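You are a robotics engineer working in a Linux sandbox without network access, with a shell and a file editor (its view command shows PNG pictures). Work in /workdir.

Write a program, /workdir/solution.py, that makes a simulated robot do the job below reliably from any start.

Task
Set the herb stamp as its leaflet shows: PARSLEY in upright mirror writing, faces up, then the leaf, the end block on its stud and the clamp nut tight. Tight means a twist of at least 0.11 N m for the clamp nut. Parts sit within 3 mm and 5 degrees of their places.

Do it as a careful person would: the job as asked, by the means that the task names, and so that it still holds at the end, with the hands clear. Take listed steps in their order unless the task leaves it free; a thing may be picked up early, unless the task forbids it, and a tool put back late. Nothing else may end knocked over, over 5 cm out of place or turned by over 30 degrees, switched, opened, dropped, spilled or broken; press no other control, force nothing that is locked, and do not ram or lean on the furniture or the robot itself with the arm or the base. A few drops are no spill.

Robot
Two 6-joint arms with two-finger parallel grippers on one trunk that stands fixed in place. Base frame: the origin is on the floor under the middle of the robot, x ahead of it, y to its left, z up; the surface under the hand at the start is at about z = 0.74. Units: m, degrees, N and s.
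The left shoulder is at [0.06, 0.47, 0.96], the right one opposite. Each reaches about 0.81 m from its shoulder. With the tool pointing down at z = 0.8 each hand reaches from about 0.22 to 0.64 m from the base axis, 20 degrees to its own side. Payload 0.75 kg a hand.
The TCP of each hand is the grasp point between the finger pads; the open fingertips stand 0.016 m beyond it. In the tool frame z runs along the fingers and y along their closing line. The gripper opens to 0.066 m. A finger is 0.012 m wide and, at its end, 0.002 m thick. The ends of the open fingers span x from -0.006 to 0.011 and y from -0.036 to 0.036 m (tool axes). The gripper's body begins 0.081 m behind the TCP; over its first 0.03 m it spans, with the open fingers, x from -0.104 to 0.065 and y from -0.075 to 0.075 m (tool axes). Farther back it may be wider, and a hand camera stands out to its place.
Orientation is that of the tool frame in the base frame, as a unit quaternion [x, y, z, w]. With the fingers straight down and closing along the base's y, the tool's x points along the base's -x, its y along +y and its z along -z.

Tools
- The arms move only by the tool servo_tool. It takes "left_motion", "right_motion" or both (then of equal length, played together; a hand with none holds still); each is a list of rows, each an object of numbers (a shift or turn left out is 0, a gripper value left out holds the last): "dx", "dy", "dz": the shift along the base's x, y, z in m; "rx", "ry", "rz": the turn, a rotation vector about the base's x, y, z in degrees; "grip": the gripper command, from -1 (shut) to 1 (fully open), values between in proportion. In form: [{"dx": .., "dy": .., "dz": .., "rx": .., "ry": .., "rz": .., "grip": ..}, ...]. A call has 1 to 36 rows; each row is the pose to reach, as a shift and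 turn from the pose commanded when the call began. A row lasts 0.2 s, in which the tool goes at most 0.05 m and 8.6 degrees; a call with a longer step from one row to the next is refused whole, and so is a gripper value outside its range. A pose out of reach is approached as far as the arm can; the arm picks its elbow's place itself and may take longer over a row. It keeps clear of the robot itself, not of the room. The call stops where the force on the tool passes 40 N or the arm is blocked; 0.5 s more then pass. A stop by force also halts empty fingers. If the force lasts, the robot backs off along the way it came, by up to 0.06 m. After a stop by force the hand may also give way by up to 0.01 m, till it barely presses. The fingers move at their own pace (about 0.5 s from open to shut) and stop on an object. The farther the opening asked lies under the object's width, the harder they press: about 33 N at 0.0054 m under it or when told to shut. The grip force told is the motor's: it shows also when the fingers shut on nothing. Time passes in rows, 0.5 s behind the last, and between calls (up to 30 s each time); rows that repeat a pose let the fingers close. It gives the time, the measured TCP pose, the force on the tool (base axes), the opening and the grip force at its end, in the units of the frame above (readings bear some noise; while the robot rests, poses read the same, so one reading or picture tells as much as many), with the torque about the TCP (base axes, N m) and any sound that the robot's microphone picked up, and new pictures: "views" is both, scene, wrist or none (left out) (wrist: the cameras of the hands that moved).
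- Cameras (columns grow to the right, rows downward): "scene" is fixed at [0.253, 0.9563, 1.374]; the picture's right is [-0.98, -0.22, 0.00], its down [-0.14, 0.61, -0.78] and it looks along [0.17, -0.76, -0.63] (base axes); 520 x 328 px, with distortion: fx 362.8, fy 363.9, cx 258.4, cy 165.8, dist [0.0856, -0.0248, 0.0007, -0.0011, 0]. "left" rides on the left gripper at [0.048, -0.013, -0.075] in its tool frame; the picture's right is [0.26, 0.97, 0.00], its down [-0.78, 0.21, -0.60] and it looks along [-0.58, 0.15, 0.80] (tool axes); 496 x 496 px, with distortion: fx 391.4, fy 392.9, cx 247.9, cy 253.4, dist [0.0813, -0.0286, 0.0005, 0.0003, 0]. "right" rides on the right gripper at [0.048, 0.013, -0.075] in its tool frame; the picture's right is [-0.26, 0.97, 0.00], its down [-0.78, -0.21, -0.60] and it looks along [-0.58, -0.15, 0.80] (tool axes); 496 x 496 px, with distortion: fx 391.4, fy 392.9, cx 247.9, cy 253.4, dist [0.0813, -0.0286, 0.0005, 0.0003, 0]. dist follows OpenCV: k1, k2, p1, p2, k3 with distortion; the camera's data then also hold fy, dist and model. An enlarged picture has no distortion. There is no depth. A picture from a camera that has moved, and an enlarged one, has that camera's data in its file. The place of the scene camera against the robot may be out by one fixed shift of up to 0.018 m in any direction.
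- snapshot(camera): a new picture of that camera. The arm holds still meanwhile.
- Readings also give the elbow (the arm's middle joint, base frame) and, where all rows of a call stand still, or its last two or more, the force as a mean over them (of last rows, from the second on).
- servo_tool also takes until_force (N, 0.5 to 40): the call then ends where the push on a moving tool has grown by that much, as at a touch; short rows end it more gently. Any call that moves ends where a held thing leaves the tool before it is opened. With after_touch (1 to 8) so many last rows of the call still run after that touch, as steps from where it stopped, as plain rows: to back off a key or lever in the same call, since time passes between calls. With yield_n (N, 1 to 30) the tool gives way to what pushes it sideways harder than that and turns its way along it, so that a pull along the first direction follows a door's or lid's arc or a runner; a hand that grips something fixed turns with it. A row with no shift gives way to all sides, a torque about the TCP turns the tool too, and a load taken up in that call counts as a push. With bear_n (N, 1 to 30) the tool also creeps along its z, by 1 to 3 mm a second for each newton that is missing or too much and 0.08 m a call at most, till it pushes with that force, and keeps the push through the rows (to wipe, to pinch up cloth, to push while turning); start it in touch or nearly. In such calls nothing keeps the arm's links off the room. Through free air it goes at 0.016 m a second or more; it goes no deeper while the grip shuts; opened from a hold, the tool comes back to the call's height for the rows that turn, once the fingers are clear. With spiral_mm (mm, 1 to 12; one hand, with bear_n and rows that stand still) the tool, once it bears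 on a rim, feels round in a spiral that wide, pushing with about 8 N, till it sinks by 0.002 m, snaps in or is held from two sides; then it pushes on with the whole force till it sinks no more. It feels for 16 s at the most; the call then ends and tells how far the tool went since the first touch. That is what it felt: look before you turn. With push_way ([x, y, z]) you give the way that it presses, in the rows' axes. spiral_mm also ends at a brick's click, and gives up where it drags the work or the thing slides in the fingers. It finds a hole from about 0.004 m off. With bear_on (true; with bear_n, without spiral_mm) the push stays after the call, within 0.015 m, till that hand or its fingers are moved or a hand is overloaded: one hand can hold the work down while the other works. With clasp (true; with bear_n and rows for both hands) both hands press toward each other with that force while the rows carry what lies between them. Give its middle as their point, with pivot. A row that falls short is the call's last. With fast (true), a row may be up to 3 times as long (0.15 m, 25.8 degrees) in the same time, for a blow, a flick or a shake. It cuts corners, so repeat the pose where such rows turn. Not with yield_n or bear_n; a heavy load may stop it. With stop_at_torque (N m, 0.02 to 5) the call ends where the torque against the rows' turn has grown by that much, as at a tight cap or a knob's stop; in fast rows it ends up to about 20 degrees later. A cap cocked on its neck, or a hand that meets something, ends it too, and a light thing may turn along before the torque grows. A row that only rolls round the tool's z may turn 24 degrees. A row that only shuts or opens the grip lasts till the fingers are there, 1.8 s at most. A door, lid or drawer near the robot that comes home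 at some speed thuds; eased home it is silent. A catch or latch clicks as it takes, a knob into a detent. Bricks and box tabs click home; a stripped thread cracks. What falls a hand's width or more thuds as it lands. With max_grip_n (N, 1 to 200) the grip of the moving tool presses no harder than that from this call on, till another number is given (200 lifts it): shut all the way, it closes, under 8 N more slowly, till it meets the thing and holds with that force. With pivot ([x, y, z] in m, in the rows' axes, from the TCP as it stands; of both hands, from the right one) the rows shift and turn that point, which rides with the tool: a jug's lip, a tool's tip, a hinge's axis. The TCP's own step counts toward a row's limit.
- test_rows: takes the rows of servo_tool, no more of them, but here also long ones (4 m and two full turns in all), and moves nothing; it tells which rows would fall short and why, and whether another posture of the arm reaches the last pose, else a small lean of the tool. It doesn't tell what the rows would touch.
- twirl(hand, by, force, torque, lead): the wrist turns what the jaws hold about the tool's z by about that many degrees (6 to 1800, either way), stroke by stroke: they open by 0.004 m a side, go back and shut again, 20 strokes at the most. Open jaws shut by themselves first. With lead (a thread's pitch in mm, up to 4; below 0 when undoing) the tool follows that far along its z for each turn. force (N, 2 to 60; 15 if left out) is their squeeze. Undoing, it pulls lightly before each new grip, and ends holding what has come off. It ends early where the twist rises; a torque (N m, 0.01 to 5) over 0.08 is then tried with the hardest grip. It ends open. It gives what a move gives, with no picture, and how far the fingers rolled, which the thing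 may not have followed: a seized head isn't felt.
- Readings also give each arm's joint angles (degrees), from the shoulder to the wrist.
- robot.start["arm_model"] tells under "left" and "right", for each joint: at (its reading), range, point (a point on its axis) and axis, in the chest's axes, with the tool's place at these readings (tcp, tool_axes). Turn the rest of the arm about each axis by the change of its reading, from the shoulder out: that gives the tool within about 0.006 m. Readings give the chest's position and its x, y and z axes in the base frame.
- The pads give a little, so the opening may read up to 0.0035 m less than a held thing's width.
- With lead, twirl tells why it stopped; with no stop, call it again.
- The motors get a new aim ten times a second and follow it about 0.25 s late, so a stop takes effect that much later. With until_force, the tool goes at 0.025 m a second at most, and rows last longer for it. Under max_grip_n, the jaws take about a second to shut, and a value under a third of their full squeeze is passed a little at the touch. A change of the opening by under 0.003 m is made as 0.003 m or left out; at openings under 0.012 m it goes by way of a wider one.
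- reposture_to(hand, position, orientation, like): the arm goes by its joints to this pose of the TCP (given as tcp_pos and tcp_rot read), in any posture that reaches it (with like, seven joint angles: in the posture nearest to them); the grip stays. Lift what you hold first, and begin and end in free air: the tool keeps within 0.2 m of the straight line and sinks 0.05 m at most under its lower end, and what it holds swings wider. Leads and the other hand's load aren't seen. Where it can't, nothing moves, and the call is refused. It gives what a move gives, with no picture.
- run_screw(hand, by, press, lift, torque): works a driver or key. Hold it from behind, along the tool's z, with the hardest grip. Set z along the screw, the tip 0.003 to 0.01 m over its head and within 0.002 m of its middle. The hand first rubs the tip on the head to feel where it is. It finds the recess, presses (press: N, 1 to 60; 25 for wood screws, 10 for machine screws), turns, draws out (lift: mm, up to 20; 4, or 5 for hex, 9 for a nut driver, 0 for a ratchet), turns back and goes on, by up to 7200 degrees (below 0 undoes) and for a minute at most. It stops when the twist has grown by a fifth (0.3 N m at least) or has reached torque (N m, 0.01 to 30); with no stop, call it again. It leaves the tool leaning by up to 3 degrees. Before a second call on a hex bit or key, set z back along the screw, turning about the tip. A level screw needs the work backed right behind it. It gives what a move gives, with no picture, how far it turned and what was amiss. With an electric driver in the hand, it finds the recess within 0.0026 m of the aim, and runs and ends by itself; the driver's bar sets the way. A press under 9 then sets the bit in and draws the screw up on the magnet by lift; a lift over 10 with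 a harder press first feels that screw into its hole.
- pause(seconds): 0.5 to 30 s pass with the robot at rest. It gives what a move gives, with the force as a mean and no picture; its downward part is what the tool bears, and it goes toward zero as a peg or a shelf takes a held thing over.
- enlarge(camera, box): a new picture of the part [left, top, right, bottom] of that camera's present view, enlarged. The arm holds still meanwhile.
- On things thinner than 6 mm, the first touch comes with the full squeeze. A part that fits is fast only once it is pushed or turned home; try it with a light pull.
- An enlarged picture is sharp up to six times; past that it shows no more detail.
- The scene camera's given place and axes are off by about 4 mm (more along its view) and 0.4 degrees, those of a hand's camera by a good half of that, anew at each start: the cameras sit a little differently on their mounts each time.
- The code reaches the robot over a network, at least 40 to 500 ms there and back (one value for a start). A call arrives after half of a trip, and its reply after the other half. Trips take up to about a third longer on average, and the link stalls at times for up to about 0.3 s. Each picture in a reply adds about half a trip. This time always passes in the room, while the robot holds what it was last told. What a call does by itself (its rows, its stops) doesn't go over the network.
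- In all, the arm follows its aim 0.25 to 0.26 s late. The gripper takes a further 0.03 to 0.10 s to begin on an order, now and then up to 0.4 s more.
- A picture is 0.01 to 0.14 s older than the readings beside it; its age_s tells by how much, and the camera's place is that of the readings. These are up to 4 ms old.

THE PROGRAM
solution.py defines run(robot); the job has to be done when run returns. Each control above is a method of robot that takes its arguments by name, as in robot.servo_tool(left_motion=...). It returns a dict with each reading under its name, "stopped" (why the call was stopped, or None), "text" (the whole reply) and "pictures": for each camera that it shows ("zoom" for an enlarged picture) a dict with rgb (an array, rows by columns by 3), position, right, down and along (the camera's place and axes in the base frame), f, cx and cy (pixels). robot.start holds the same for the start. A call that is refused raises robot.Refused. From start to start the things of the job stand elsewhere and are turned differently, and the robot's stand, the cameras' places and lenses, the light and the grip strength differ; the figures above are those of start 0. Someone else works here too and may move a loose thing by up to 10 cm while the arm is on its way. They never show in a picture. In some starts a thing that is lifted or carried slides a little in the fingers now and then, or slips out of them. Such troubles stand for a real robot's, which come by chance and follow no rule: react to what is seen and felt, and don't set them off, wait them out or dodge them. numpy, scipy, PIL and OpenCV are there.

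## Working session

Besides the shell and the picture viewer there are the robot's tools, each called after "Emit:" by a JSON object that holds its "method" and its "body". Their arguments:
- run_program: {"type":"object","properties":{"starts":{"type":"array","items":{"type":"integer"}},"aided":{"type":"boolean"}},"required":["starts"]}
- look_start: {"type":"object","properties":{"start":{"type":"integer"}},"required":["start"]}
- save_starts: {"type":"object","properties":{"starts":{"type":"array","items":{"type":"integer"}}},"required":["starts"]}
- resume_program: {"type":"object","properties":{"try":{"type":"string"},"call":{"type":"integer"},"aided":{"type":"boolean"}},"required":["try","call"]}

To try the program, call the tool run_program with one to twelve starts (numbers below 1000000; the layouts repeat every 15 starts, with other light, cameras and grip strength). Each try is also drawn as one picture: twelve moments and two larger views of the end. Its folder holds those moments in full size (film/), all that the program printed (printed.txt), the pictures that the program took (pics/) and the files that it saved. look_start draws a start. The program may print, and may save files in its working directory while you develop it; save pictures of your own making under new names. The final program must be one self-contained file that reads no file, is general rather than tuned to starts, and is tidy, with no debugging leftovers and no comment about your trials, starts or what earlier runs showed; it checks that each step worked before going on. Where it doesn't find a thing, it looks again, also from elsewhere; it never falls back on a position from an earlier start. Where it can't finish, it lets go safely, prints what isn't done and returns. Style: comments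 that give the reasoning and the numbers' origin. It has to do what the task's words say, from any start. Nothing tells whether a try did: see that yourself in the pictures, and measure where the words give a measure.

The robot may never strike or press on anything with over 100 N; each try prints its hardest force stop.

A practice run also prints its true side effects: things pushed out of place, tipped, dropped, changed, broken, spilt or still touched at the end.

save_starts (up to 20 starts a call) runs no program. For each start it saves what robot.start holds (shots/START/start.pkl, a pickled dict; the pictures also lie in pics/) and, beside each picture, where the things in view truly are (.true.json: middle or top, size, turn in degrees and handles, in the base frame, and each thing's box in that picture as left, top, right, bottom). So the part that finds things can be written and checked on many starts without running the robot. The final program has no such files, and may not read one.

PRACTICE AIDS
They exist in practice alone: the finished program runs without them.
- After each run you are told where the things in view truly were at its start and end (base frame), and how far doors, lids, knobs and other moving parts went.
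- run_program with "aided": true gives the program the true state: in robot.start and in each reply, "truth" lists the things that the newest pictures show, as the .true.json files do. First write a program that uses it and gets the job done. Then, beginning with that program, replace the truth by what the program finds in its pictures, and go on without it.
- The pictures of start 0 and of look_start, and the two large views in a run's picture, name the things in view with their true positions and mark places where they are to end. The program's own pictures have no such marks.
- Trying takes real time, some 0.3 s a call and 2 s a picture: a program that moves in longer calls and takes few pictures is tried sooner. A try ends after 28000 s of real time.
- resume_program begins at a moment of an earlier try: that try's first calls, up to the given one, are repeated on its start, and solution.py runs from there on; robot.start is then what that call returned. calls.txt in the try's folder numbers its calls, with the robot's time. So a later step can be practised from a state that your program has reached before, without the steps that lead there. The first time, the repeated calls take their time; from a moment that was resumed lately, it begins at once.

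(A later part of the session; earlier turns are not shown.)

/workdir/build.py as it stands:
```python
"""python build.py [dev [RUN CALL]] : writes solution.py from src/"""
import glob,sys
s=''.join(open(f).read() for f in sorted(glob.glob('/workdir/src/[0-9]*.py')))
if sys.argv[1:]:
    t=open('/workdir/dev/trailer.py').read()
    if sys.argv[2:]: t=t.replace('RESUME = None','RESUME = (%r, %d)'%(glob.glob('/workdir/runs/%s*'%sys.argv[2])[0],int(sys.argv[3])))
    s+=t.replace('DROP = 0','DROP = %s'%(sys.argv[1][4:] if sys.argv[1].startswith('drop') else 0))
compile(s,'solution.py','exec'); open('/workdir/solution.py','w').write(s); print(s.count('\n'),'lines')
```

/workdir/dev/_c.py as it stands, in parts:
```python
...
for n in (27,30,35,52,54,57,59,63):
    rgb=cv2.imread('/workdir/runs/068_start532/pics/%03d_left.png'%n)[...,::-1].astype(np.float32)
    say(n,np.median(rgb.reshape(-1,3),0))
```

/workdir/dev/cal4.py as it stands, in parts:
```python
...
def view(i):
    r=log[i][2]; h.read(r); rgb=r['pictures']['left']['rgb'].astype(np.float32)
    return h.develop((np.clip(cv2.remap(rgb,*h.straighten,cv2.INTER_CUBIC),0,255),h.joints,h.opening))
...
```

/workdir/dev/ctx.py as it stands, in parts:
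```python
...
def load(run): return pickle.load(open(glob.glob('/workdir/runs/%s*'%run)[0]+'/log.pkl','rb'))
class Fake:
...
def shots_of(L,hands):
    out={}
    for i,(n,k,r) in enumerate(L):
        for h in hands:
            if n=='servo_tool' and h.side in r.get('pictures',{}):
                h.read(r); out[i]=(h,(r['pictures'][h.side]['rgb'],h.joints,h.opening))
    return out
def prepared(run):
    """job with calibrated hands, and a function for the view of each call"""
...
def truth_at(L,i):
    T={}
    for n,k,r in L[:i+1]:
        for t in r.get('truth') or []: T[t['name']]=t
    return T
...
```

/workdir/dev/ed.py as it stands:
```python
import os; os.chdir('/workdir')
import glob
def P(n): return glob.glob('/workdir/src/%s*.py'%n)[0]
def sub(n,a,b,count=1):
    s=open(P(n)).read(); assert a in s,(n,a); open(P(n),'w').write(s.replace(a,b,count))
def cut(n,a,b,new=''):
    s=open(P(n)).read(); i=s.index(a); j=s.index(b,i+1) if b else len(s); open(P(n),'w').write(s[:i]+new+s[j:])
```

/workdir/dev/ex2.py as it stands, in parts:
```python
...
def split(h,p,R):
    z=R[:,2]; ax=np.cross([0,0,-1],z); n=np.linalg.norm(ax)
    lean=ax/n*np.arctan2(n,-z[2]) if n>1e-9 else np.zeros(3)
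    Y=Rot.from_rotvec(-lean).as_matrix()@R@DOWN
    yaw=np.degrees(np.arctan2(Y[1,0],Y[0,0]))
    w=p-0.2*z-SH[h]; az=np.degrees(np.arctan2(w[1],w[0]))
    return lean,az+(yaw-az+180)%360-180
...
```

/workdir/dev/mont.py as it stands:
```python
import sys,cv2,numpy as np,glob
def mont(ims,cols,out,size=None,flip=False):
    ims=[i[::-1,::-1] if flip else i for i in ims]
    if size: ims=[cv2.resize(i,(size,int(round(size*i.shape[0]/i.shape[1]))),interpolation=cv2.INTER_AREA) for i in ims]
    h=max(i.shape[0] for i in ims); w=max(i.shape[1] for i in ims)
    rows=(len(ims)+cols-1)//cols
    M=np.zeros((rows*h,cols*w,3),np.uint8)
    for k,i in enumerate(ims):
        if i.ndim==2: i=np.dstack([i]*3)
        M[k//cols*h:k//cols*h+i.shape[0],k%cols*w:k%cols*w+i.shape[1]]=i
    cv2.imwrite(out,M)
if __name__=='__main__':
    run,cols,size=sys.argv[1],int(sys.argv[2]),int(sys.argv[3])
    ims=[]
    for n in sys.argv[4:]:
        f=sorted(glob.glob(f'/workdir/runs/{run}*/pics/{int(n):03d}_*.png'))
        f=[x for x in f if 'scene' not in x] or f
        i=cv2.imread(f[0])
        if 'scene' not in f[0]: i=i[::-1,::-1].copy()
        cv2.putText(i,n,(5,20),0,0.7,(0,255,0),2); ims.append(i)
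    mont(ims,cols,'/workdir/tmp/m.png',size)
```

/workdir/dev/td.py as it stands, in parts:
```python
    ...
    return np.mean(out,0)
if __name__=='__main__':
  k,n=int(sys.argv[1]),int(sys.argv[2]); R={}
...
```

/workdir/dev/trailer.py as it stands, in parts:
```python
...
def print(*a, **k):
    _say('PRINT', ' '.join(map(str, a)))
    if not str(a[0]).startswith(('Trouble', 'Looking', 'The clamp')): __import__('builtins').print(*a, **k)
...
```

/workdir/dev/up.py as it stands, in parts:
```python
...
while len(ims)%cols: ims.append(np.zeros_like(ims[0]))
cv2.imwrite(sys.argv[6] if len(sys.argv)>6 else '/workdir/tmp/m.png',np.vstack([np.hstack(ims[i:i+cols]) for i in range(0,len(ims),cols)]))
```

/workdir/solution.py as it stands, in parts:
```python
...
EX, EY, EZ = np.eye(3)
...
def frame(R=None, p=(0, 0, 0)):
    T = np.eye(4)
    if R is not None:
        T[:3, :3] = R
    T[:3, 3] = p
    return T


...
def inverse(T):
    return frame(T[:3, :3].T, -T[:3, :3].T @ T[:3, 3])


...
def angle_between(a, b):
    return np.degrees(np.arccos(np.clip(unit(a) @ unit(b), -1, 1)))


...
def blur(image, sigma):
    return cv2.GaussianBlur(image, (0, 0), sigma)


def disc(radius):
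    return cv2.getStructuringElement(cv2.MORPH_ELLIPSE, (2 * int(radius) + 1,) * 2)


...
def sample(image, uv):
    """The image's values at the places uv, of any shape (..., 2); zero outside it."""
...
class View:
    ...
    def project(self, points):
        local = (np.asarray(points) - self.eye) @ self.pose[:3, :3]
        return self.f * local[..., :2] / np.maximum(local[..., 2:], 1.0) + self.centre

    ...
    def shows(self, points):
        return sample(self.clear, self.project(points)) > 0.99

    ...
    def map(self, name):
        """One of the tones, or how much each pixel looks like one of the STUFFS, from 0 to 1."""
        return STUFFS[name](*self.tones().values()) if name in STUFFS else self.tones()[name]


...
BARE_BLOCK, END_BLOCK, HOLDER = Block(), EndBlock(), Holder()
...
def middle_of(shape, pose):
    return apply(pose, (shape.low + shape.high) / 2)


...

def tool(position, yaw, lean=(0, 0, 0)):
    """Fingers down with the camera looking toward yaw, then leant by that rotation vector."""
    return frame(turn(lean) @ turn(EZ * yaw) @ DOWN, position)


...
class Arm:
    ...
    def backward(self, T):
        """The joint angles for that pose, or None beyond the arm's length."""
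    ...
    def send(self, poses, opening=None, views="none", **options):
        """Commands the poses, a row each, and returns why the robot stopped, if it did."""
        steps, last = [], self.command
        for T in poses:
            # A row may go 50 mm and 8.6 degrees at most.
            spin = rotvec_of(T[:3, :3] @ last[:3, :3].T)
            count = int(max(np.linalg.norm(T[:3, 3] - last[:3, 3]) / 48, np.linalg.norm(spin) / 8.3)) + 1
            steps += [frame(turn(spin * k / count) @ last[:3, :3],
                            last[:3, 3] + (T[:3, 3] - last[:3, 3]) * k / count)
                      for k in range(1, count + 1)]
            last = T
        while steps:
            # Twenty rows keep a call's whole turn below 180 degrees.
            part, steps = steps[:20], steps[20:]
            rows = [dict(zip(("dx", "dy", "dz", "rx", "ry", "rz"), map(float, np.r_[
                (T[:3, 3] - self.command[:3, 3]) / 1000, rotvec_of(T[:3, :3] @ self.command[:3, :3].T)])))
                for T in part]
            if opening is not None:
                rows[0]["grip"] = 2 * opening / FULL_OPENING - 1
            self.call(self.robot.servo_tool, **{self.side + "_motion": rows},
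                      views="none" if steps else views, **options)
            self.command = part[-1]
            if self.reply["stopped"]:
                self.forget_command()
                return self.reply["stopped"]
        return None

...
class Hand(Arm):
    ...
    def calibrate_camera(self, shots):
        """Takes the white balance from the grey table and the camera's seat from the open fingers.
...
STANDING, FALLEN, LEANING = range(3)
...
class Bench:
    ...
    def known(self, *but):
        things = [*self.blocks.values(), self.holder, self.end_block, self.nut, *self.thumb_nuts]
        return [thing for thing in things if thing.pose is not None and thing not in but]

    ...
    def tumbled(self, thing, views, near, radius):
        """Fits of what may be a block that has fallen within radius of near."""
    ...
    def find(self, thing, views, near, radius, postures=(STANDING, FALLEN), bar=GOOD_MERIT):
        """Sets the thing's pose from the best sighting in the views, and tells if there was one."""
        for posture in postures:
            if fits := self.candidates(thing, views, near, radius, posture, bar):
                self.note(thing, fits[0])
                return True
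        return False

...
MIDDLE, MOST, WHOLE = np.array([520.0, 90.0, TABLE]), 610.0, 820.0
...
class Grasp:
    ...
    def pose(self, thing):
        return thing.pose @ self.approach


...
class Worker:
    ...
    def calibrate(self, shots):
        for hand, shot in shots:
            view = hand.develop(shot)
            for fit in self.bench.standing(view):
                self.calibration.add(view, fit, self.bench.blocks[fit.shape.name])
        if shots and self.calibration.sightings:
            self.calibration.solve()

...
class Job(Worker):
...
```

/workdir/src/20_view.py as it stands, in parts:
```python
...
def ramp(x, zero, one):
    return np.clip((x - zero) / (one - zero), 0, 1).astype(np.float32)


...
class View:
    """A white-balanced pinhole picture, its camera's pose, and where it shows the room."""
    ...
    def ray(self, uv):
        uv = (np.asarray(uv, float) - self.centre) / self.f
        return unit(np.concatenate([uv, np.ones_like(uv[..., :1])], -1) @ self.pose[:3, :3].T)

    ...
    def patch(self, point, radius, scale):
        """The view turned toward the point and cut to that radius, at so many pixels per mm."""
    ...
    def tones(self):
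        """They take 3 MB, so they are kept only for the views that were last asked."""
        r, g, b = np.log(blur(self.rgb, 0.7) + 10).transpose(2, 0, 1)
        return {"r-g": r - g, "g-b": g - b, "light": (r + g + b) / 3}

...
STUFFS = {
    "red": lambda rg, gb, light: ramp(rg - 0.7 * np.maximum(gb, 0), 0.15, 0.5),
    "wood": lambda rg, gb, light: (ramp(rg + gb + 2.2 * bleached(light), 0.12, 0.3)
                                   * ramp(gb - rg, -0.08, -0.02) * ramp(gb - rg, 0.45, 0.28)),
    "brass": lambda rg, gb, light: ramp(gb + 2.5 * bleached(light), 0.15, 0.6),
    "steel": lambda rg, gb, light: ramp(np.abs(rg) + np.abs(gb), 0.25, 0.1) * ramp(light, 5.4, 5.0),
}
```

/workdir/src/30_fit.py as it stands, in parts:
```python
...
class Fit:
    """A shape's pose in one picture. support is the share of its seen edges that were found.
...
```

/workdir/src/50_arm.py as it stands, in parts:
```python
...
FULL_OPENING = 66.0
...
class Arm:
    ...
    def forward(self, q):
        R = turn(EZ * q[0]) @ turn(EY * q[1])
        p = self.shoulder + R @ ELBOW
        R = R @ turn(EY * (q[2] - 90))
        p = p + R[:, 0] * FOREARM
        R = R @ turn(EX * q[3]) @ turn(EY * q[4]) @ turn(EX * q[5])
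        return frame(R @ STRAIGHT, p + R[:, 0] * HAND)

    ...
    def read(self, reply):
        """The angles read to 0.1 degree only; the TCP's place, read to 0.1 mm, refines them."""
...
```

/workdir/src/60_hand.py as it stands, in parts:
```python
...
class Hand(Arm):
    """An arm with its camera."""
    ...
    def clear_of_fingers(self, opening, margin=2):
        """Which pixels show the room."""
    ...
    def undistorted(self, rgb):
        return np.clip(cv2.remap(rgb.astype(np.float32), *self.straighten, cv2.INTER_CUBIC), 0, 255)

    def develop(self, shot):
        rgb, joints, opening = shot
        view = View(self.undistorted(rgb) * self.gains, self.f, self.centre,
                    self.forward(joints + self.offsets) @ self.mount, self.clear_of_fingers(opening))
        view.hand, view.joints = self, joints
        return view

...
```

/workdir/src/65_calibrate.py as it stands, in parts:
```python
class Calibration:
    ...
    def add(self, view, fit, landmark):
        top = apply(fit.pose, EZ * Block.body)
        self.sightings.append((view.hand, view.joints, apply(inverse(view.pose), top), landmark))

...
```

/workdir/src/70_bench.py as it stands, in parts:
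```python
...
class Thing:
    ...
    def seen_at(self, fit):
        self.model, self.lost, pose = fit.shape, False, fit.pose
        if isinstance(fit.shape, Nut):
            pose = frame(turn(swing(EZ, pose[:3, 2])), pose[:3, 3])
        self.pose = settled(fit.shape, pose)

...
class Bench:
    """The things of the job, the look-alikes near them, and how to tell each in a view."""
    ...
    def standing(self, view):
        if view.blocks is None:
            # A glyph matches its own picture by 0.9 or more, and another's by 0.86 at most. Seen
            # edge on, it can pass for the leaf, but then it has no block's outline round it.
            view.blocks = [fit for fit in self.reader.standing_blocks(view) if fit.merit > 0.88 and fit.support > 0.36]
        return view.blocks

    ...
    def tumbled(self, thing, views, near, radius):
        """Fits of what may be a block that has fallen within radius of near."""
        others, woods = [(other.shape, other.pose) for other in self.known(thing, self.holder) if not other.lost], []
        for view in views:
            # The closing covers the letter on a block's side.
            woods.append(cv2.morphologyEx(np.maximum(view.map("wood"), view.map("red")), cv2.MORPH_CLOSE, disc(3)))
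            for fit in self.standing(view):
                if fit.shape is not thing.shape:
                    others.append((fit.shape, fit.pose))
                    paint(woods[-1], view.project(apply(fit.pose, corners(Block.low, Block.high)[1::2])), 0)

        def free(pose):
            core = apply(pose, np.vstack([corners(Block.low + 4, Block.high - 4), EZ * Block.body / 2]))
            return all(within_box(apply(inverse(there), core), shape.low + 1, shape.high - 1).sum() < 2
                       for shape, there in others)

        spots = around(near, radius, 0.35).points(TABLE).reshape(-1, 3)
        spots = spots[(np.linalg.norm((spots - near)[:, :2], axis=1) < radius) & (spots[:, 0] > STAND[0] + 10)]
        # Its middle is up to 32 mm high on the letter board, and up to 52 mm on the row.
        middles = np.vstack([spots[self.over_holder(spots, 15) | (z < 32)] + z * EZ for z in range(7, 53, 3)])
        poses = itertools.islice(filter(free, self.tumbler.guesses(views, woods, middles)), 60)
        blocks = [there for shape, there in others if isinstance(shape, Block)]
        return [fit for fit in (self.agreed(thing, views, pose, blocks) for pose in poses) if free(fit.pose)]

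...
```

```bash
cd /workdir/dev; cat > wb.py <<'E'
from ctx import *
import time
k=int(sys.argv[1]); out=[]
runs=[os.path.basename(os.path.dirname(f)) for f in sorted(glob.glob('/workdir/runs/0*/log.pkl'))]
seen=set(); todo=[]
for r in runs[::-1]:
    s=int(r.split('start')[1])
    if s in seen or r[:3] in('052','043','044','045','046','047'): continue
    seen.add(s); todo.append((r,s))
for r,s in todo[k::2]:
    L=load(r); _D=D; D.update(out=open(os.devnull,'w'),dir='/workdir/tmp/re'); D['rec']=type('R',(),dict(log=[0],truth={}))()
    hands=[Hand(Fake(L[0][2]),side) for side in('left','right')]
    S=shots_of(L[:60],hands)
    first=[i for i in S if S[i][0].forward(S[i][1][1])[2,3]>965]; first=[i for n,i in enumerate(first) if i==sorted(S)[n] and i<=42]
    rec=dict(run=r,start=s,hands={},crops=[],small=[])
    for h in hands:
        shots=[S[i][1] for i in first if S[i][0] is h]
        if not shots: continue
        up=slice(h.size[1]//2); clear=h.clear_of_fingers(FULL_OPENING,20)
        und=[h.undistorted(x[0]) for x in shots]
        old=np.median((sum(und)/len(und))[up][clear[up]>0],axis=0)
        order=np.argsort([abs(h.forward(x[1])[1,3]) for x in shots])
        new=np.median(np.vstack([und[j][up][clear[up]>0] for j in order[:3]]),axis=0)
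        rec['hands'][h.side]=(old.mean()/old,new.mean()/new,len(shots))
        for j in order[:3]: rec['small'].append((h.side,cv2.resize(und[j],(124,124),interpolation=cv2.INTER_AREA).astype(np.uint8),cv2.resize(clear,(124,124))>0.99))
    for i in first:
        h,shot=S[i]; view=h.develop(shot)
        for t in L[i][2].get('truth') or []:
            if 'block' in t['name'] and 'end' not in t['name']:
                c=np.array(t['centre'] if 'centre' in t else t['middle'])*1000
                if c[2]<752.5 and 'box' in t:
                    b=t['box'] if not isinstance(t['box'],dict) else t['box'].get(h.side)
                    if b is None: continue
                    x,y=int((b[0]+b[2])/2),int((b[1]+b[3])/2)
                    if 30<x<466 and 30<y<466 and view.clear[y-20:y+20,x-20:x+20].min()>0.99:
                        rec['crops'].append((h.side,i,shot[0][y-30:y+30,x-30:x+30].copy(),np.median(shot[0][view.clear>0.99],0)))
    if not out: say(L[first[0]][2]['truth'][0],flush=True)
    out.append(rec)
pickle.dump(out,open('/workdir/tmp/wb%d.pkl'%k,'wb')); say(len(out),sum(len(r['crops']) for r in out))
E
(OMP_NUM_THREADS=1 python wb.py 0 & OMP_NUM_THREADS=1 python wb.py 1; wait) 2>&1 | cut -c1-600 | tail
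```

```text
{'name': 'stamp holder', 'centre': [0.564, -0.29, 0.758], 'size': [0.206, 0.038, 0.035], 'yaw': 82.0, 'tilt': 0, 'foot_top_z': [0.74, 0.775]}
{'name': 'stamp holder', 'centre': [0.379, -0.039, 0.758], 'size': [0.206, 0.038, 0.035], 'yaw': 149.0, 'tilt': 0, 'foot_top_z': [0.74, 0.775]}
63 0
63 0
```

```bash
cd /workdir/dev; ls ../runs/069_start532/pics | head -8; ls ../tmp/cal_* | wc -l; python - <<'E'
import pickle,numpy as np
R=sum((pickle.load(open('/workdir/tmp/wb%d.pkl'%k,'rb')) for k in (0,1)),[])
for lay in range(15):
    row=''
    for side in('left','right'):
        d=[np.log(r['hands'][side][0]/r['hands'][side][1]) for r in R if r['start']%15==lay and side in r['hands']]
        if not d: continue
        d=np.array(d); w=d[:,0]-d[:,2]
        row+=' %s n%d rb(old-new) mean %.3f min %.3f max %.3f |'%(side,len(d),w.mean(),w.min(),w.max())
    print(lay,row)
r=[r for r in R if r['start']==532][0]; print(r['hands'])
E
```

```text
000_left.json
000_left.png
000_right.json
000_right.png
000_scene.json
000_scene.png
008_right.json
008_right.png
67
0  left n7 rb(old-new) mean -0.034 min -0.069 max 0.001 | right n7 rb(old-new) mean -0.005 min -0.012 max 0.009 |
1  left n7 rb(old-new) mean -0.027 min -0.051 max -0.014 | right n7 rb(old-new) mean 0.014 min -0.000 max 0.029 |
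2  left n7 rb(old-new) mean -0.030 min -0.057 max -0.002 | right n7 rb(old-new) mean -0.001 min -0.009 max 0.008 |
3  left n7 rb(old-new) mean -0.022 min -0.038 max 0.006 | right n7 rb(old-new) mean 0.007 min -0.003 max 0.011 |
4  left n8 rb(old-new) mean -0.056 min -0.093 max -0.028 | right n8 rb(old-new) mean -0.007 min -0.024 max 0.004 |
5  left n10 rb(old-new) mean -0.035 min -0.090 max -0.007 | right n10 rb(old-new) mean 0.011 min -0.004 max 0.022 |
6  left n9 rb(old-new) mean -0.027 min -0.061 max -0.004 | right n9 rb(old-new) mean 0.009 min -0.008 max 0.033 |
7  left n12 rb(old-new) mean -0.038 min -0.088 max 0.008 | right n12 rb(old-new) mean -0.014 min -0.028 max 0.010 |
8  left n8 rb(old-new) mean -0.037 min -0.071 max 0.000 | right n8 rb(old-new) mean 0.012 min 0.002 max 0.019 |
9  left n9 rb(old-new) mean -0.040 min -0.081 max 0.006 | right n9 rb(old-new) mean 0.002 min -0.007 max 0.008 |
10  left n9 rb(old-new) mean -0.037 min -0.065 max -0.012 | right n9 rb(old-new) mean 0.009 min -0.008 max 0.017 |
11  left n8 rb(old-new) mean -0.021 min -0.045 max -0.001 | right n8 rb(old-new) mean 0.015 min 0.006 max 0.032 |
12  left n8 rb(old-new) mean -0.036 min -0.070 max -0.016 | right n8 rb(old-new) mean 0.007 min -0.008 max 0.017 |
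13  left n8 rb(old-new) mean -0.021 min -0.034 max 0.006 | right n8 rb(old-new) mean -0.003 min -0.028 max 0.008 |
14  left n9 rb(old-new) mean -0.039 min -0.064 max -0.002 | right n9 rb(old-new) mean 0.018 min -0.008 max 0.043 |
{'left': (array([0.99396896, 0.9735222 , 1.0344105 ], dtype=float32), array([1.0008737 , 0.98325086, 1.0164269 ], dtype=float32), 10), 'right': (array([0.97307414, 0.97847813, 1.0522617 ], dtype=float32), array([0.97909755, 0.98321253, 1.0399581 ], dtype=float32), 5)}
```

```bash
cd /workdir/dev; grep -n "class Hand" -A42 ../solution.py | grep -n -i "mount\|def \|picture" ; grep -n "def backward" -A6 ../solution.py; grep -n "def shoot" -A12 ../solution.py; cat > un.py <<'E'
"""views of an unaided run, rebuilt from its saved pictures"""
from ctx import *
import json
def unaided(run,like,nfirst):
    L=load(like); D.update(out=open(os.devnull,'w'),dir='/workdir/tmp/re'); D['rec']=type('R',(),dict(log=[0],truth={}))()
    job=Job(Fake(L[0][2])); S={}
    for f in sorted(glob.glob('/workdir/runs/%s/pics/*t.png'%run)):
        n,side=os.path.basename(f)[:-4].split('_'); n=int(n)
        if n==0: continue
        h=next(h for h in job.hands if h.side==side); j=json.load(open(f[:-3]+'json'))
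        cam=frame(Rotation.from_matrix(np.array([j['right'],j['down'],j['along']]).T).as_matrix(),np.array(j['position'])*1000)
        S[n]=(h,(cv2.imread(f)[...,::-1].copy(),np.array(h.backward(cam@inverse(h.mount))),66.0))
    first=[n for n in S if n<=nfirst]; f='/workdir/tmp/cal_un%s.pkl'%run
    if os.path.exists(f):
        for h,v in zip(job.hands,pickle.load(open(f,'rb'))): h.mount,h.gains,h.offsets=v
    else:
        for h in job.hands: h.calibrate_camera([S[i][1] for i in first if S[i][0] is h])
        job.calibrate([S[i] for i in first]); pickle.dump([(h.mount,h.gains,h.offsets) for h in job.hands],open(f,'wb'))
    return job,first,lambda i:S[i][0].develop(S[i][1])
if __name__=='__main__':
    job,first,V=unaided('068_start532','069',48); b=job.bench; views=[V(i) for i in first]
    for t in [b.blocks[n] for n in b.in_pockets]+[b.holder,*b.parts]: b.find(t,views,MIDDLE,MOST,(STANDING,))
    th=b.blocks['S']; c=np.array([473,164,750.])
    for tag,vs,near,r in(('survey',views,MIDDLE,MOST),('near',[V(i) for i in(52,54,57,59,63)],c,40)):
        fits=sorted(b.tumbled(th,vs,near,r),key=lambda f:-f.merit)
        say(tag,[('%.2f'%f.merit,middle_of(BARE_BLOCK,f.pose).round().tolist(),round(angle_between(f.pose[:3,2],EZ))) for f in fits[:6]])
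        for v in vs:
            if v.shows(c): 
                w=cv2.morphologyEx(np.maximum(v.map("wood"), v.map("red")), cv2.MORPH_CLOSE, disc(3)); say('   vote %.2f'%sample(blur(w,5),v.project(c)),end='')
        say()
E
python un.py
```

```text
4:1073-    def __init__(self, robot, side):
6:1075-        camera = robot.start["pictures"][side]
8:1077-        self.mount = inverse(self.pose) @ frame(Rotation.from_matrix(axes).as_matrix(),
24:1093-    def empty(self):
29:1098-    def screens(self):
33:1102-    def shut(self):
36:1105-    def go(self, *targets, **options):
43:1112-    def close_in(self, target, tolerance):
880:    def backward(self, T):
881-        """The joint angles for that pose, or None beyond the arm's length."""
882-        wrist = T[:3, 3] - HAND * T[:3, 2] - self.shoulder
883-        out, far = np.hypot(*wrist[:2]), np.linalg.norm(wrist)
884-        if not 50 < far < UPPER_ARM + FOREARM:
885-            return None
886-        rise = np.arctan2(wrist[2], out) + np.arccos(
1177:    def shoot(self):
1178-        """A picture, with the joints' readings and the opening at the time."""
1179-        self.send([self.command], views="wrist")
1180-        return self.reply["pictures"][self.side]["rgb"], self.joints, self.opening
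1181-
1182-    def undistorted(self, rgb):
1183-        return np.clip(cv2.remap(rgb.astype(np.float32), *self.straighten, cv2.INTER_CUBIC), 0, 255)
1184-
1185-    def develop(self, shot):
1186-        rgb, joints, opening = shot
1187-        view = View(self.undistorted(rgb) * self.gains, self.f, self.centre,
1188-                    self.forward(joints + self.offsets) @ self.mount, self.clear_of_fingers(opening))
1189-        view.hand, view.joints = self, joints
survey [('0.82', [472.0, 164.0, 751.0], 91), ('0.53', [581.0, -515.0, 770.0], 87), ('0.50', [583.0, -514.0, 768.0], 146), ('0.44', [750.0, -463.0, 755.0], 56), ('0.43', [746.0, -339.0, 766.0], 87), ('0.39', [754.0, -421.0, 749.0], 85)]
   vote 0.81   vote 0.62   vote 0.43   vote 0.30   vote 0.90
near [('0.54', [468.0, 165.0, 755.0], 80), ('0.53', [468.0, 165.0, 749.0], 176), ('0.13', [468.0, 166.0, 752.0], 78)]
   vote 0.87   vote 0.23   vote 0.75   vote 0.08   vote 0.69
```

```bash
cd /workdir/dev; cat > pale.py <<'E'
"""samples: for every run on a layout with a lying block, the survey's and the near look's shots"""
from un import *
k=int(sys.argv[1]); seen=set(); todo=[]
for f in sorted(glob.glob('/workdir/runs/0*/log.pkl'))[::-1]:
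    r=os.path.basename(os.path.dirname(f)); s=int(r.split('start')[1])
    if s%15 in(5,7,10) and s not in seen and r[:3]>='053': seen.add(s); todo.append(r)
def pack(v): return (np.clip(v.rgb+0.5,0,255).astype(np.uint8),v.f,v.centre,v.pose,(v.clear*255).astype(np.uint8))
def keep(tag,job,first,V,later,c,name):
    b=job.bench; views=[V(i) for i in first]
    for t in [b.blocks[n] for n in b.in_pockets]+[b.holder,*b.parts]: b.find(t,views,MIDDLE,MOST,(STANDING,))
    near=[v for v in map(V,later) if v.shows(c) and v.eye[2]>990][:5]
    pickle.dump(dict(c=c,name=name,poses={t.name:t.pose for t in b.known()},sv=[pack(v) for v in views],near=[pack(v) for v in near]),open('/workdir/tmp/pale_%s.pkl'%tag,'wb'))
    say(tag,name,c,len(views),len(near),flush=True)
if k==0:
    job,first,V=unaided('068_start532','069',48); keep('un532',job,first,V,(52,54,57,59,63),np.array([471,164,751.]),'S')
for r in todo[k::2]:
    job,L,first,V=prepared(r); first=[i for i in first if i<=42]
    t=[t for t in truth_at(L,first[-1]).values() if t['name'].startswith('letter') and 'block' in t['name'] and t['tilt']>45][0]
    c=np.array(t['centre'])*1000; later=[]
    for i in range(first[-1]+1,len(L)):
        if any(u['name']==t['name'] and np.linalg.norm(np.array(u['centre'])*1000-c)>2 for u in L[i][2].get('truth') or []): break
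        if L[i][0]=='servo_tool' and L[i][2].get('pictures'): later.append(i)
    keep(r,job,first,V,later[:40],c,t['name'][7].upper()); del L,V,job
E
grep -n "^class View" -A14 ../solution.py; (OMP_NUM_THREADS=1 timeout 560 python pale.py 0 & OMP_NUM_THREADS=1 timeout 560 python pale.py 1; wait) 2>&1 | cut -c1-200 | tail -30
```

```text
139:class View:
140-    """A white-balanced pinhole picture, its camera's pose, and where it shows the room."""
141-
142-    def __init__(self, rgb, f, centre, pose, clear):
143-        self.rgb, self.f, self.centre, self.pose, self.clear = rgb, f, np.array(centre), pose, clear
144-        self.eye, self.blocks = pose[:3, 3], None
145-
146-    def project(self, points):
147-        local = (np.asarray(points) - self.eye) @ self.pose[:3, :3]
148-        return self.f * local[..., :2] / np.maximum(local[..., 2:], 1.0) + self.centre
149-
150-    def ray(self, uv):
151-        uv = (np.asarray(uv, float) - self.centre) / self.f
152-        return unit(np.concatenate([uv, np.ones_like(uv[..., :1])], -1) @ self.pose[:3, :3].T)
153-
un532 S [471. 164. 751.] 15 5
065_start350 L [581. 153. 748.] 17 5
069_start532 S [471. 164. 751.] 17 5
062_start340 L [656. 188. 751.] 16 3
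062_start352 S [471. 164. 751.] 17 3
062_start335 L [581. 153. 748.] 16 5
062_start337 S [471. 164. 751.] 17 5
061_start325 L [656. 188. 751.] 17 3
062_start322 S [471. 164. 751.] 16 5
060_start310 L [656. 188. 751.] 16 3
061_start320 L [581. 153. 748.] 17 5
060_start305 L [581. 153. 748.] 17 5
060_start307 S [471. 164. 751.] 16 3
056_start280 L [656. 188. 751.] 17 3
058_start290 L [581. 153. 748.] 16 5
056_start275 L [581. 153. 748.] 17 5
056_start277 S [471. 164. 751.] 16 5
053_start235 L [656. 188. 751.] 16 2
053_start245 L [581. 153. 748.] 17 4
053_start220 L [656. 188. 751.] 17 3
053_start232 S [471. 164. 751.] 17 5
053_start202 S [471. 164. 751.] 17 3
053_start215 L [581. 153. 748.] 17 5
```

```bash
cd /workdir/dev; cat > _e.py <<'E'
from ed import *
import glob
f=[f for f in glob.glob('/workdir/src/*.py') if '"steel": lambda' in open(f).read()][0]
sub(f.split('/')[-1][:2],'''    "brass": lambda rg''','''    # A side that mirrors a window is hardly warmer than the table, which fills most of a view, but brighter.
    "sheen": lambda rg, gb, light: (ramp(light - np.median(light), 0.15, 0.3) * ramp(rg + gb, 0.02, 0.1)
                                    * ramp(gb - rg, -0.02, 0.04) * ramp(gb - rg, 0.45, 0.28)),
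    "brass": lambda rg''')
sub('70','''            woods.append(cv2.morphologyEx(np.maximum(view.map("wood"), view.map("red")), cv2.MORPH_CLOSE, disc(3)))
''','''            wood = np.max([view.map(stuff) for stuff in ("wood", "sheen", "red")], axis=0)
            woods.append(cv2.morphologyEx(wood, cv2.MORPH_CLOSE, disc(3)))
''')
E
python _e.py; cat > pale2.py <<'E'
from ctx import *
import time
k=int(sys.argv[1]); D.update(out=open(os.devnull,'w'),dir='/workdir/tmp/re'); D['rec']=type('R',(),dict(log=[0],truth={}))()
new=STUFFS['sheen']; b=Bench()
def unpack(p): return View(p[0].astype(np.float32),p[1],p[2],p[3],p[4].astype(np.float32)/255)
for f in sorted(glob.glob('/workdir/tmp/pale_*.pkl'))[::-1][k::2]:
    d=pickle.load(open(f,'rb')); c=d['c']
    for t in [*b.blocks.values(),b.holder,b.end_block,b.nut]:
        t.pose=None; t.lost=True
        if t.name in d['poses'] and t.name!=d['name']: t.seen_at(Fit(t.shape,d['poses'][t.name]))
    th=b.blocks[d['name']]; sv=[unpack(p) for p in d['sv']]; nr=[unpack(p) for p in d['near']]; line='%-13s'%os.path.basename(f)[5:-4]
    for v in sv+nr: b.standing(v)
    for fn in (lambda rg,gb,l:0*l,new)[int(sys.argv[2]):]:
        STUFFS['sheen']=fn; t0=time.time()
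        e=lambda f:np.linalg.norm((middle_of(BARE_BLOCK,f.pose)-c)[:2])
        fits=sorted(b.tumbled(th,sv,MIDDLE,MOST),key=lambda f:-f.merit)
        tr=[f.merit for f in fits if e(f)<20]+[0]; fa=[f.merit for f in fits if e(f)>=20]+[0]
        line+=' | sv %.2f F %.2f %2.0fs'%(tr[0],fa[0],time.time()-t0)
        fits=sorted(b.tumbled(th,nr,c,40),key=lambda f:-f.merit)
        line+=' nr '+('%.2f t%3.0f'%(fits[0].merit,angle_between(fits[0].pose[:3,2],EZ)) if fits else 'none     ')
    say(line,flush=True)
E
(OMP_NUM_THREADS=1 timeout 570 python pale2.py 0 0 & OMP_NUM_THREADS=1 timeout 570 python pale2.py 1 0; wait) 2>&1 | cut -c1-200 | tail -30
```

```text
un532         | sv 0.83 F 0.57 42s nr 0.58 t 82 | sv 0.82 F 0.57 41s nr 0.79 t 93
069_start532  | sv 0.00 F 0.54 46s nr 0.79 t 94 | sv 0.83 F 0.54 45s nr 0.77 t 91
062_start352  | sv 0.80 F 0.58 39s nr 0.79 t 92 | sv 0.80 F 0.58 39s nr 0.79 t 92
065_start350  | sv 0.00 F 0.55 47s nr 0.67 t 89 | sv 0.00 F 0.55 46s nr 0.69 t 90
062_start337  | sv 0.80 F 0.56 55s nr 0.79 t 94 | sv 0.80 F 0.56 55s nr 0.79 t 94
062_start340  | sv 0.78 F 0.55 55s nr 0.78 t 89 | sv 0.78 F 0.55 58s nr 0.78 t 89
062_start322  | sv 0.72 F 0.59 83s nr 0.74 t 88 | sv 0.72 F 0.59 86s nr 0.74 t 88
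062_start335  | sv 0.72 F 0.55 114s nr 0.75 t 92 | sv 0.72 F 0.55 115s nr 0.75 t 92
```

```bash
cd /workdir/dev; cat > pale3.py <<'E'
from ctx import *
import time
k=int(sys.argv[1]); D.update(out=open(os.devnull,'w'),dir='/workdir/tmp/re'); D['rec']=type('R',(),dict(log=[0],truth={}))()
new=STUFFS['sheen']; b=Bench()
def unpack(p): return View(p[0].astype(np.float32),p[1],p[2],p[3],p[4].astype(np.float32)/255)
def wood(v): return cv2.morphologyEx(np.max([v.map(s) for s in("wood","sheen","red")],axis=0), cv2.MORPH_CLOSE, disc(3))
for f in sorted(glob.glob('/workdir/tmp/pale_*.pkl'))[::-1][k::2]:
    d=pickle.load(open(f,'rb')); c=d['c']
    for t in [*b.blocks.values(),b.holder,b.end_block,b.nut]:
        t.pose=None; t.lost=True
        if t.name in d['poses'] and t.name!=d['name']: t.seen_at(Fit(t.shape,d['poses'][t.name]))
    th=b.blocks[d['name']]; sv=[v for v in map(unpack,d['sv']) if v.shows(c)]; nr=[unpack(p) for p in d['near']]; line='%-13s'%os.path.basename(f)[5:-4]
    for fn in (lambda rg,gb,l:0*l,new):
        STUFFS['sheen']=fn; line+=' |'
        for vs in sv,nr:
            fits=sorted(b.tumbled(th,vs,c,40),key=lambda f:-f.merit)
            line+=' %d:'%len(vs)+('%.2f t%3.0f'%(fits[0].merit,angle_between(fits[0].pose[:3,2],EZ)) if fits else 'none     ')
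    say(line,flush=True)
    if '350' in f:
        ims=[]
        for v in sv+nr:
            p=v.patch(c,40,3.0); w=sample(wood(v),v.project(p.eye+300*p.ray(np.dstack(np.meshgrid(*map(np.arange,p.clear.shape))))))
            ims.append(np.vstack([np.clip(p.rgb[...,::-1],0,255),np.dstack([w*255]*3)]).astype(np.uint8))
        cv2.imwrite('/workdir/tmp/m.png',np.hstack(ims[:7]))
E
export OMP_NUM_THREADS=1 OPENBLAS_NUM_THREADS=1; (timeout 300 python pale3.py 0 & timeout 300 python pale3.py 1; wait) 2>&1 | cut -c1-200 | tail -30; uptime
```

```text
un532         | 5:0.82 t 91 5:0.58 t 82 | 5:0.83 t 91 5:0.79 t 93
069_start532  | 5:0.82 t 91 5:0.79 t 94 | 5:0.83 t 91 5:0.77 t 91
065_start350  | 2:0.50 t 90 5:0.67 t 89 | 2:0.74 t 88 5:0.69 t 90
062_start352  | 6:0.80 t 92 3:0.79 t 92 | 6:0.80 t 92 3:0.79 t 92
062_start340  | 2:0.78 t 89 3:0.78 t 89 | 2:0.78 t 89 3:0.78 t 89
062_start337  | 6:0.81 t 91 5:0.79 t 94 | 6:0.81 t 91 5:0.79 t 94
062_start335  | 4:0.73 t 90 5:0.75 t 92 | 4:0.73 t 90 5:0.75 t 92
062_start322  | 3:0.70 t 88 5:0.74 t 88 | 3:0.70 t 88 5:0.74 t 88
061_start325  | 2:0.84 t 89 3:0.88 t 88 | 2:0.84 t 89 3:0.88 t 88
060_start310  | 2:0.72 t 88 3:0.76 t 88 | 2:0.72 t 88 3:0.76 t 88
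061_start320  | 3:0.78 t 88 5:0.80 t 93 | 3:0.78 t 88 5:0.80 t 93
060_start305  | 2:0.73 t 90 5:0.83 t 92 | 2:0.73 t 90 5:0.83 t 92
060_start307  | 5:0.76 t 91 3:0.74 t 95 | 5:0.76 t 91 3:0.74 t 95
056_start280  | 4:0.81 t 89 3:0.88 t 88 | 4:0.81 t 89 3:0.88 t 88
056_start275  | 2:0.63 t 90 5:0.73 t 89 | 2:0.63 t 90 5:0.73 t 89
058_start290  | 3:0.82 t 88 5:0.84 t 92 | 3:0.82 t 88 5:0.84 t 92
053_start235  | 2:0.55 t 88 2:0.77 t 88 | 2:0.55 t 88 2:0.77 t 88
056_start277  | 3:0.72 t 91 5:0.76 t 93 | 3:0.73 t 91 5:0.76 t 93
053_start220  | 3:0.58 t 88 3:0.68 t 88 | 3:0.58 t 88 3:0.68 t 88
053_start245  | 2:0.65 t 94 4:0.80 t 91 | 2:0.65 t 94 4:0.80 t 91
053_start202  | 5:0.78 t 90 3:0.74 t 87 | 5:0.78 t 90 3:0.74 t 87
053_start232  | 2:0.70 t 89 5:0.77 t 93 | 2:0.70 t 89 5:0.77 t 93
053_start215  | 4:0.69 t 94 5:0.72 t 94 | 4:0.69 t 94 5:0.72 t 94
 02:33:57 up 21:35,  0 users,  load average: 1.62, 1.63, 1.99
```

View /workdir/tmp/m.png

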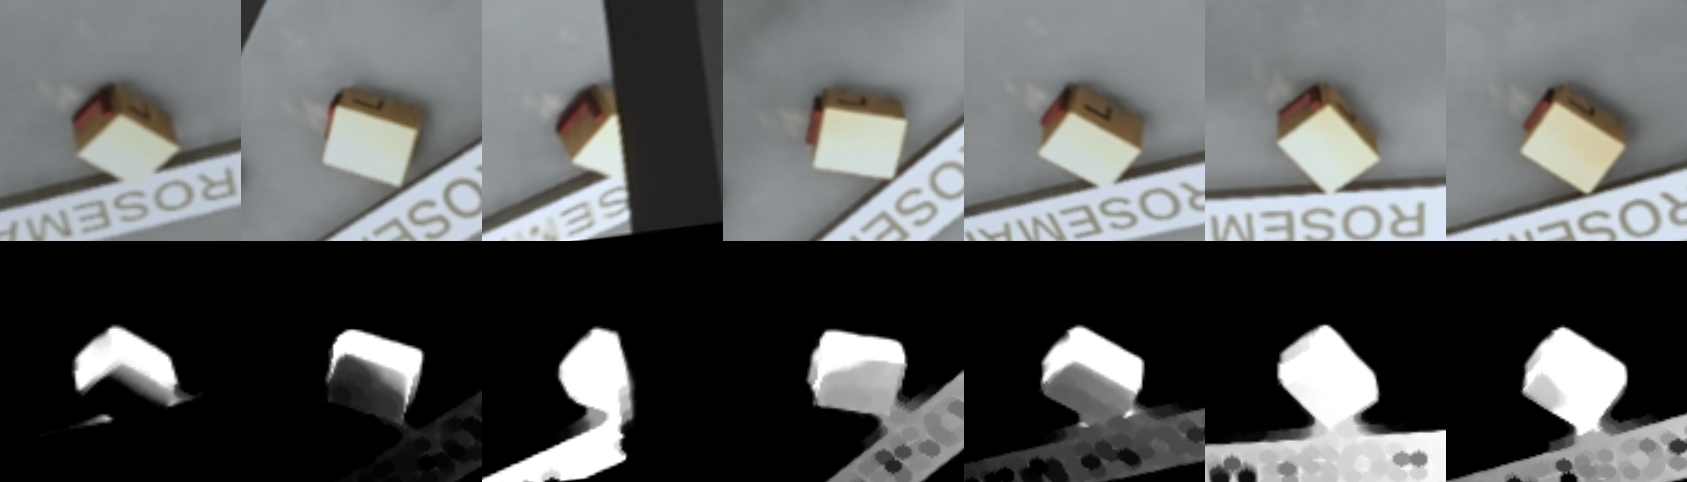

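```bash
cd /workdir/dev; cat > _c.py <<'E'
from ctx import *
def unpack(p): return View(p[0].astype(np.float32),p[1],p[2],p[3],p[4].astype(np.float32)/255)
rows=[]
for f in sorted(glob.glob('/workdir/tmp/pale_*.pkl')):
    d=pickle.load(open(f,'rb')); c=d['c']
    for p in d['sv']+d['near']:
        v=unpack(p)
        if not v.shows(c+8*EZ): continue
        u,w=v.project(c+8*EZ).astype(int); T=v.tones(); sl=np.s_[max(w-16,0):w+16,max(u-16,0):u+16]
        l=T['light'][sl]; m=l>=np.percentile(l,85)
        g=lambda a:float(np.median(a[sl][m]))
        rows.append((g(v.map('wood')),g(v.map('sheen')),g(T['r-g']),g(T['g-b']),g(T['light']),float(np.median(T['light'])),os.path.basename(f)[5:-4]))
say(len(rows))
for r in sorted(rows)[:22]: say('wood %.2f sheen %.2f rg %.2f gb %.2f light %.2f med %.2f %s'%r)
E
python _c.py
```

```text
162
wood 0.00 sheen 0.00 rg -0.05 gb 0.02 light 5.33 med 4.95 065_start350
wood 0.00 sheen 0.00 rg 0.03 gb -0.01 light 5.25 med 5.06 062_start337
wood 0.10 sheen 0.00 rg -0.05 gb 0.01 light 5.38 med 4.89 065_start350
wood 0.13 sheen 0.31 rg 0.01 gb 0.04 light 5.34 med 4.87 un532
wood 0.16 sheen 0.31 rg 0.01 gb 0.04 light 5.34 med 4.81 069_start532
wood 0.16 sheen 0.06 rg 0.00 gb 0.03 light 5.35 med 4.81 un532
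wood 0.35 sheen 0.00 rg -0.05 gb 0.02 light 5.40 med 4.97 065_start350
wood 0.48 sheen 0.47 rg -0.00 gb 0.06 light 5.36 med 5.04 062_start337
wood 0.50 sheen 0.10 rg 0.00 gb 0.03 light 5.38 med 4.76 un532
wood 0.50 sheen 1.00 rg 0.07 gb 0.14 light 5.28 med 4.85 un532
wood 0.51 sheen 0.13 rg 0.00 gb 0.03 light 5.38 med 4.76 069_start532
wood 0.52 sheen 0.66 rg 0.01 gb 0.06 light 5.36 med 4.84 069_start532
wood 0.56 sheen 1.00 rg 0.08 gb 0.15 light 5.25 med 4.80 069_start532
wood 0.57 sheen 0.00 rg -0.06 gb -0.10 light 5.49 med 5.09 061_start320
wood 0.61 sheen 0.01 rg 0.00 gb 0.02 light 5.39 med 4.83 un532
wood 0.62 sheen 0.00 rg -0.05 gb 0.02 light 5.42 med 4.92 065_start350
wood 0.63 sheen 1.00 rg 0.05 gb 0.18 light 5.27 med 4.81 061_start325
wood 0.64 sheen 0.05 rg 0.00 gb 0.02 light 5.39 med 4.83 069_start532
wood 0.73 sheen 1.00 rg 0.04 gb 0.11 light 5.34 med 4.91 062_start337
wood 0.74 sheen 0.40 rg 0.01 gb 0.05 light 5.39 med 4.87 un532
wood 0.74 sheen 0.46 rg -0.00 gb 0.06 light 5.39 med 4.95 062_start337
wood 0.75 sheen 0.00 rg -0.05 gb -0.03 light 5.45 med 4.99 053_start232
```

```bash
cd /workdir/dev; cat > _e.py <<'E'
from ed import *
import glob
f=[f for f in glob.glob('/workdir/src/*.py') if '"steel": lambda' in open(f).read()][0]
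sub(f.split('/')[-1][:2],'''    # A side that mirrors a window is hardly warmer than the table, which fills most of a view, but brighter.
    "sheen": lambda rg, gb, light: (ramp(light - np.median(light), 0.15, 0.3) * ramp(rg + gb, 0.02, 0.1)
                                    * ramp(gb - rg, -0.02, 0.04) * ramp(gb - rg, 0.45, 0.28)),
''','''    # Wood that mirrors cool light is as grey as the table, which fills most of a view, but some 0.4 brighter.
    "sheen": lambda rg, gb, light: (ramp(light - np.median(light), 0.22, 0.36)
                                    * ramp(gb - rg, -0.04, 0.01) * ramp(gb - rg, 0.45, 0.28)),
''')
E
python _e.py; sed -i "s/for fn in (lambda rg,gb,l:0\*l,new):/for fn in (new,):/" pale3.py
sed -i "s#for f in sorted(glob.glob('/workdir/tmp/pale_\*.pkl'))\[::-1\]\[k::2\]:#for f in glob.glob('/workdir/tmp/pale_*%s.pkl'%sys.argv[3]):#" pale2.py
export OMP_NUM_THREADS=1 OPENBLAS_NUM_THREADS=1; (timeout 200 python pale3.py 0 & timeout 200 python pale3.py 1; wait) 2>&1 | cut -c1-200 | sort | tail -30; printf '%s\n' 350 un532 235 220 275 320 | timeout 300 xargs -P2 -I{} python pale2.py 0 1 {}
```

```text
053_start202  | 5:0.78 t 90 3:0.74 t 87
053_start215  | 4:0.69 t 94 5:0.72 t 94
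053_start220  | 3:0.58 t 88 3:0.68 t 88
053_start232  | 2:0.71 t 89 5:0.77 t 93
053_start235  | 2:0.55 t 88 2:0.77 t 88
053_start245  | 2:0.65 t 94 4:0.78 t 91
056_start275  | 2:0.63 t 90 5:0.73 t 89
056_start277  | 3:0.72 t 91 5:0.76 t 93
056_start280  | 4:0.81 t 89 3:0.88 t 88
058_start290  | 3:0.82 t 88 5:0.84 t 92
060_start305  | 2:0.73 t 90 5:0.83 t 92
060_start307  | 5:0.76 t 91 3:0.74 t 95
060_start310  | 2:0.72 t 88 3:0.76 t 88
061_start320  | 3:0.78 t 88 5:0.80 t 93
061_start325  | 2:0.84 t 89 3:0.88 t 88
062_start322  | 3:0.70 t 88 5:0.74 t 88
062_start335  | 4:0.73 t 90 5:0.75 t 92
062_start337  | 6:0.81 t 91 5:0.79 t 94
062_start340  | 2:0.78 t 89 3:0.78 t 89
062_start352  | 6:0.80 t 92 3:0.79 t 92
065_start350  | 2:0.73 t 89 5:0.67 t 89
069_start532  | 5:0.83 t 91 5:0.77 t 91
un532         | 5:0.83 t 91 5:0.79 t 94
un532         | sv 0.82 F 0.57 57s nr 0.79 t 94
065_start350  | sv 0.73 F 0.55 71s nr 0.67 t 89
053_start235  | sv 0.73 F 0.51 88s nr 0.77 t 88
053_start220  | sv 0.58 F 0.46 88s nr 0.68 t 88
056_start275  | sv 0.64 F 0.65 69s nr 0.73 t 89
061_start320  | sv 0.78 F 0.60 55s nr 0.80 t 93
```

```bash
cd /workdir/dev; export OMP_NUM_THREADS=1 OPENBLAS_NUM_THREADS=1; (timeout 170 python tb.py 0 2 on & timeout 170 python tb.py 1 2 on; wait) 2>&1 | cut -c1-130 | tail -30; cd ..; python build.py; awk 'length>120' solution.py | wc -l; diff snap/solution_066.py solution.py; rm -rf snap/src_070; cp -r src snap/src_070; cp solution.py snap/solution_070.py
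```

```text
rank 0 239.2 ON t58  m0.70 e4 t63 z5      riv 0.45 || F m0.64 e35 t111 z2 |  0.66/1 0.71/1 0.85/1 18s
rank 0 253.3 ON t90  m0.84 e1 t89 z8      riv 0.73 || F m0.66 e115 t95 z32 |  0.86/1 0.88/1 0.80/2 18s
rank 0 253.5 ON t90  m0.85 e3 t89 z-2     riv 0.61 || F m0.55 e60 t77 z-4 |  0.88/2 0.85/2 0.91/3 17s
rank 0 239.4 ON t0   m0.86 e1 t1 z17      riv 0.34 || F m0.52 e45 t120 z23 |  0.88/2 0.71/2 0.67/3 24s
rank 0 243.0 ON t90  m0.75 e4 t89 z19     riv 0.47 || F m0.60 e118 t89 z-2 |  0.85/1 0.65/2 0.90/2 10s
rank 0 254.0 ON t90  m0.80 e2 t88 z15     riv 0.76 || F m0.57 e31 t89 z-1 |  0.79/1 0.62/2 0.49/3 19s
rank 0 243.2 ON t90  m0.95 e2 t88 z15     riv 0.69 || F m0.50 e53 t89 z37 |  0.88/3 0.82/2 0.87/3 13s
rank 0 243.4 ON t90  m0.77 e2 t90 z9      riv 0.73 || F m0.49 e45 t171 z19 |  0.81/1 0.71/1 0.78/2 14s
rank 0 246.2 ON t63  m0.76 e1 t66 z7      riv 0.65 || F m0.50 e32 t88 z-3 |  0.67/3 0.63/2 0.81/2 14s
rank 0 246.4 ON t54  m0.88 e2 t57 z6      riv 0.38 || F m0.61 e85 t91 z-1 |  0.87/2 0.74/2 0.95/3 15s
rank 0 251.1 ON t90  m0.85 e2 t90 z6      riv 0.85 || F m0.66 e28 t93 z-1 |  0.88/1 0.70/2 0.89/1 19s
rank 0 251.3 ON t60  m0.88 e1 t60 z8      riv 0.72 || F m0.59 e24 t76 z6 |  0.71/1 0.79/2 0.83/1 21s
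rank 0 253.6 ON t104 m0.92 e1 t103 z13    riv 0.80 || F m0.52 e66 t84 z6 |  0.86/1 0.89/1 0.89/2 17s
2560 lines
0
204a205,207
>     # Wood that mirrors cool light is as grey as the table, which fills most of a view, but some 0.4 brighter.
>     "sheen": lambda rg, gb, light: (ramp(light - np.median(light), 0.22, 0.36)
>                                     * ramp(gb - rg, -0.04, 0.01) * ramp(gb - rg, 0.45, 0.28)),
1490c1493,1494
<             woods.append(cv2.morphologyEx(np.maximum(view.map("wood"), view.map("red")), cv2.MORPH_CLOSE, disc(3)))
---
>             wood = np.max([view.map(stuff) for stuff in ("wood", "sheen", "red")], axis=0)
>             woods.append(cv2.morphologyEx(wood, cv2.MORPH_CLOSE, disc(3)))
```

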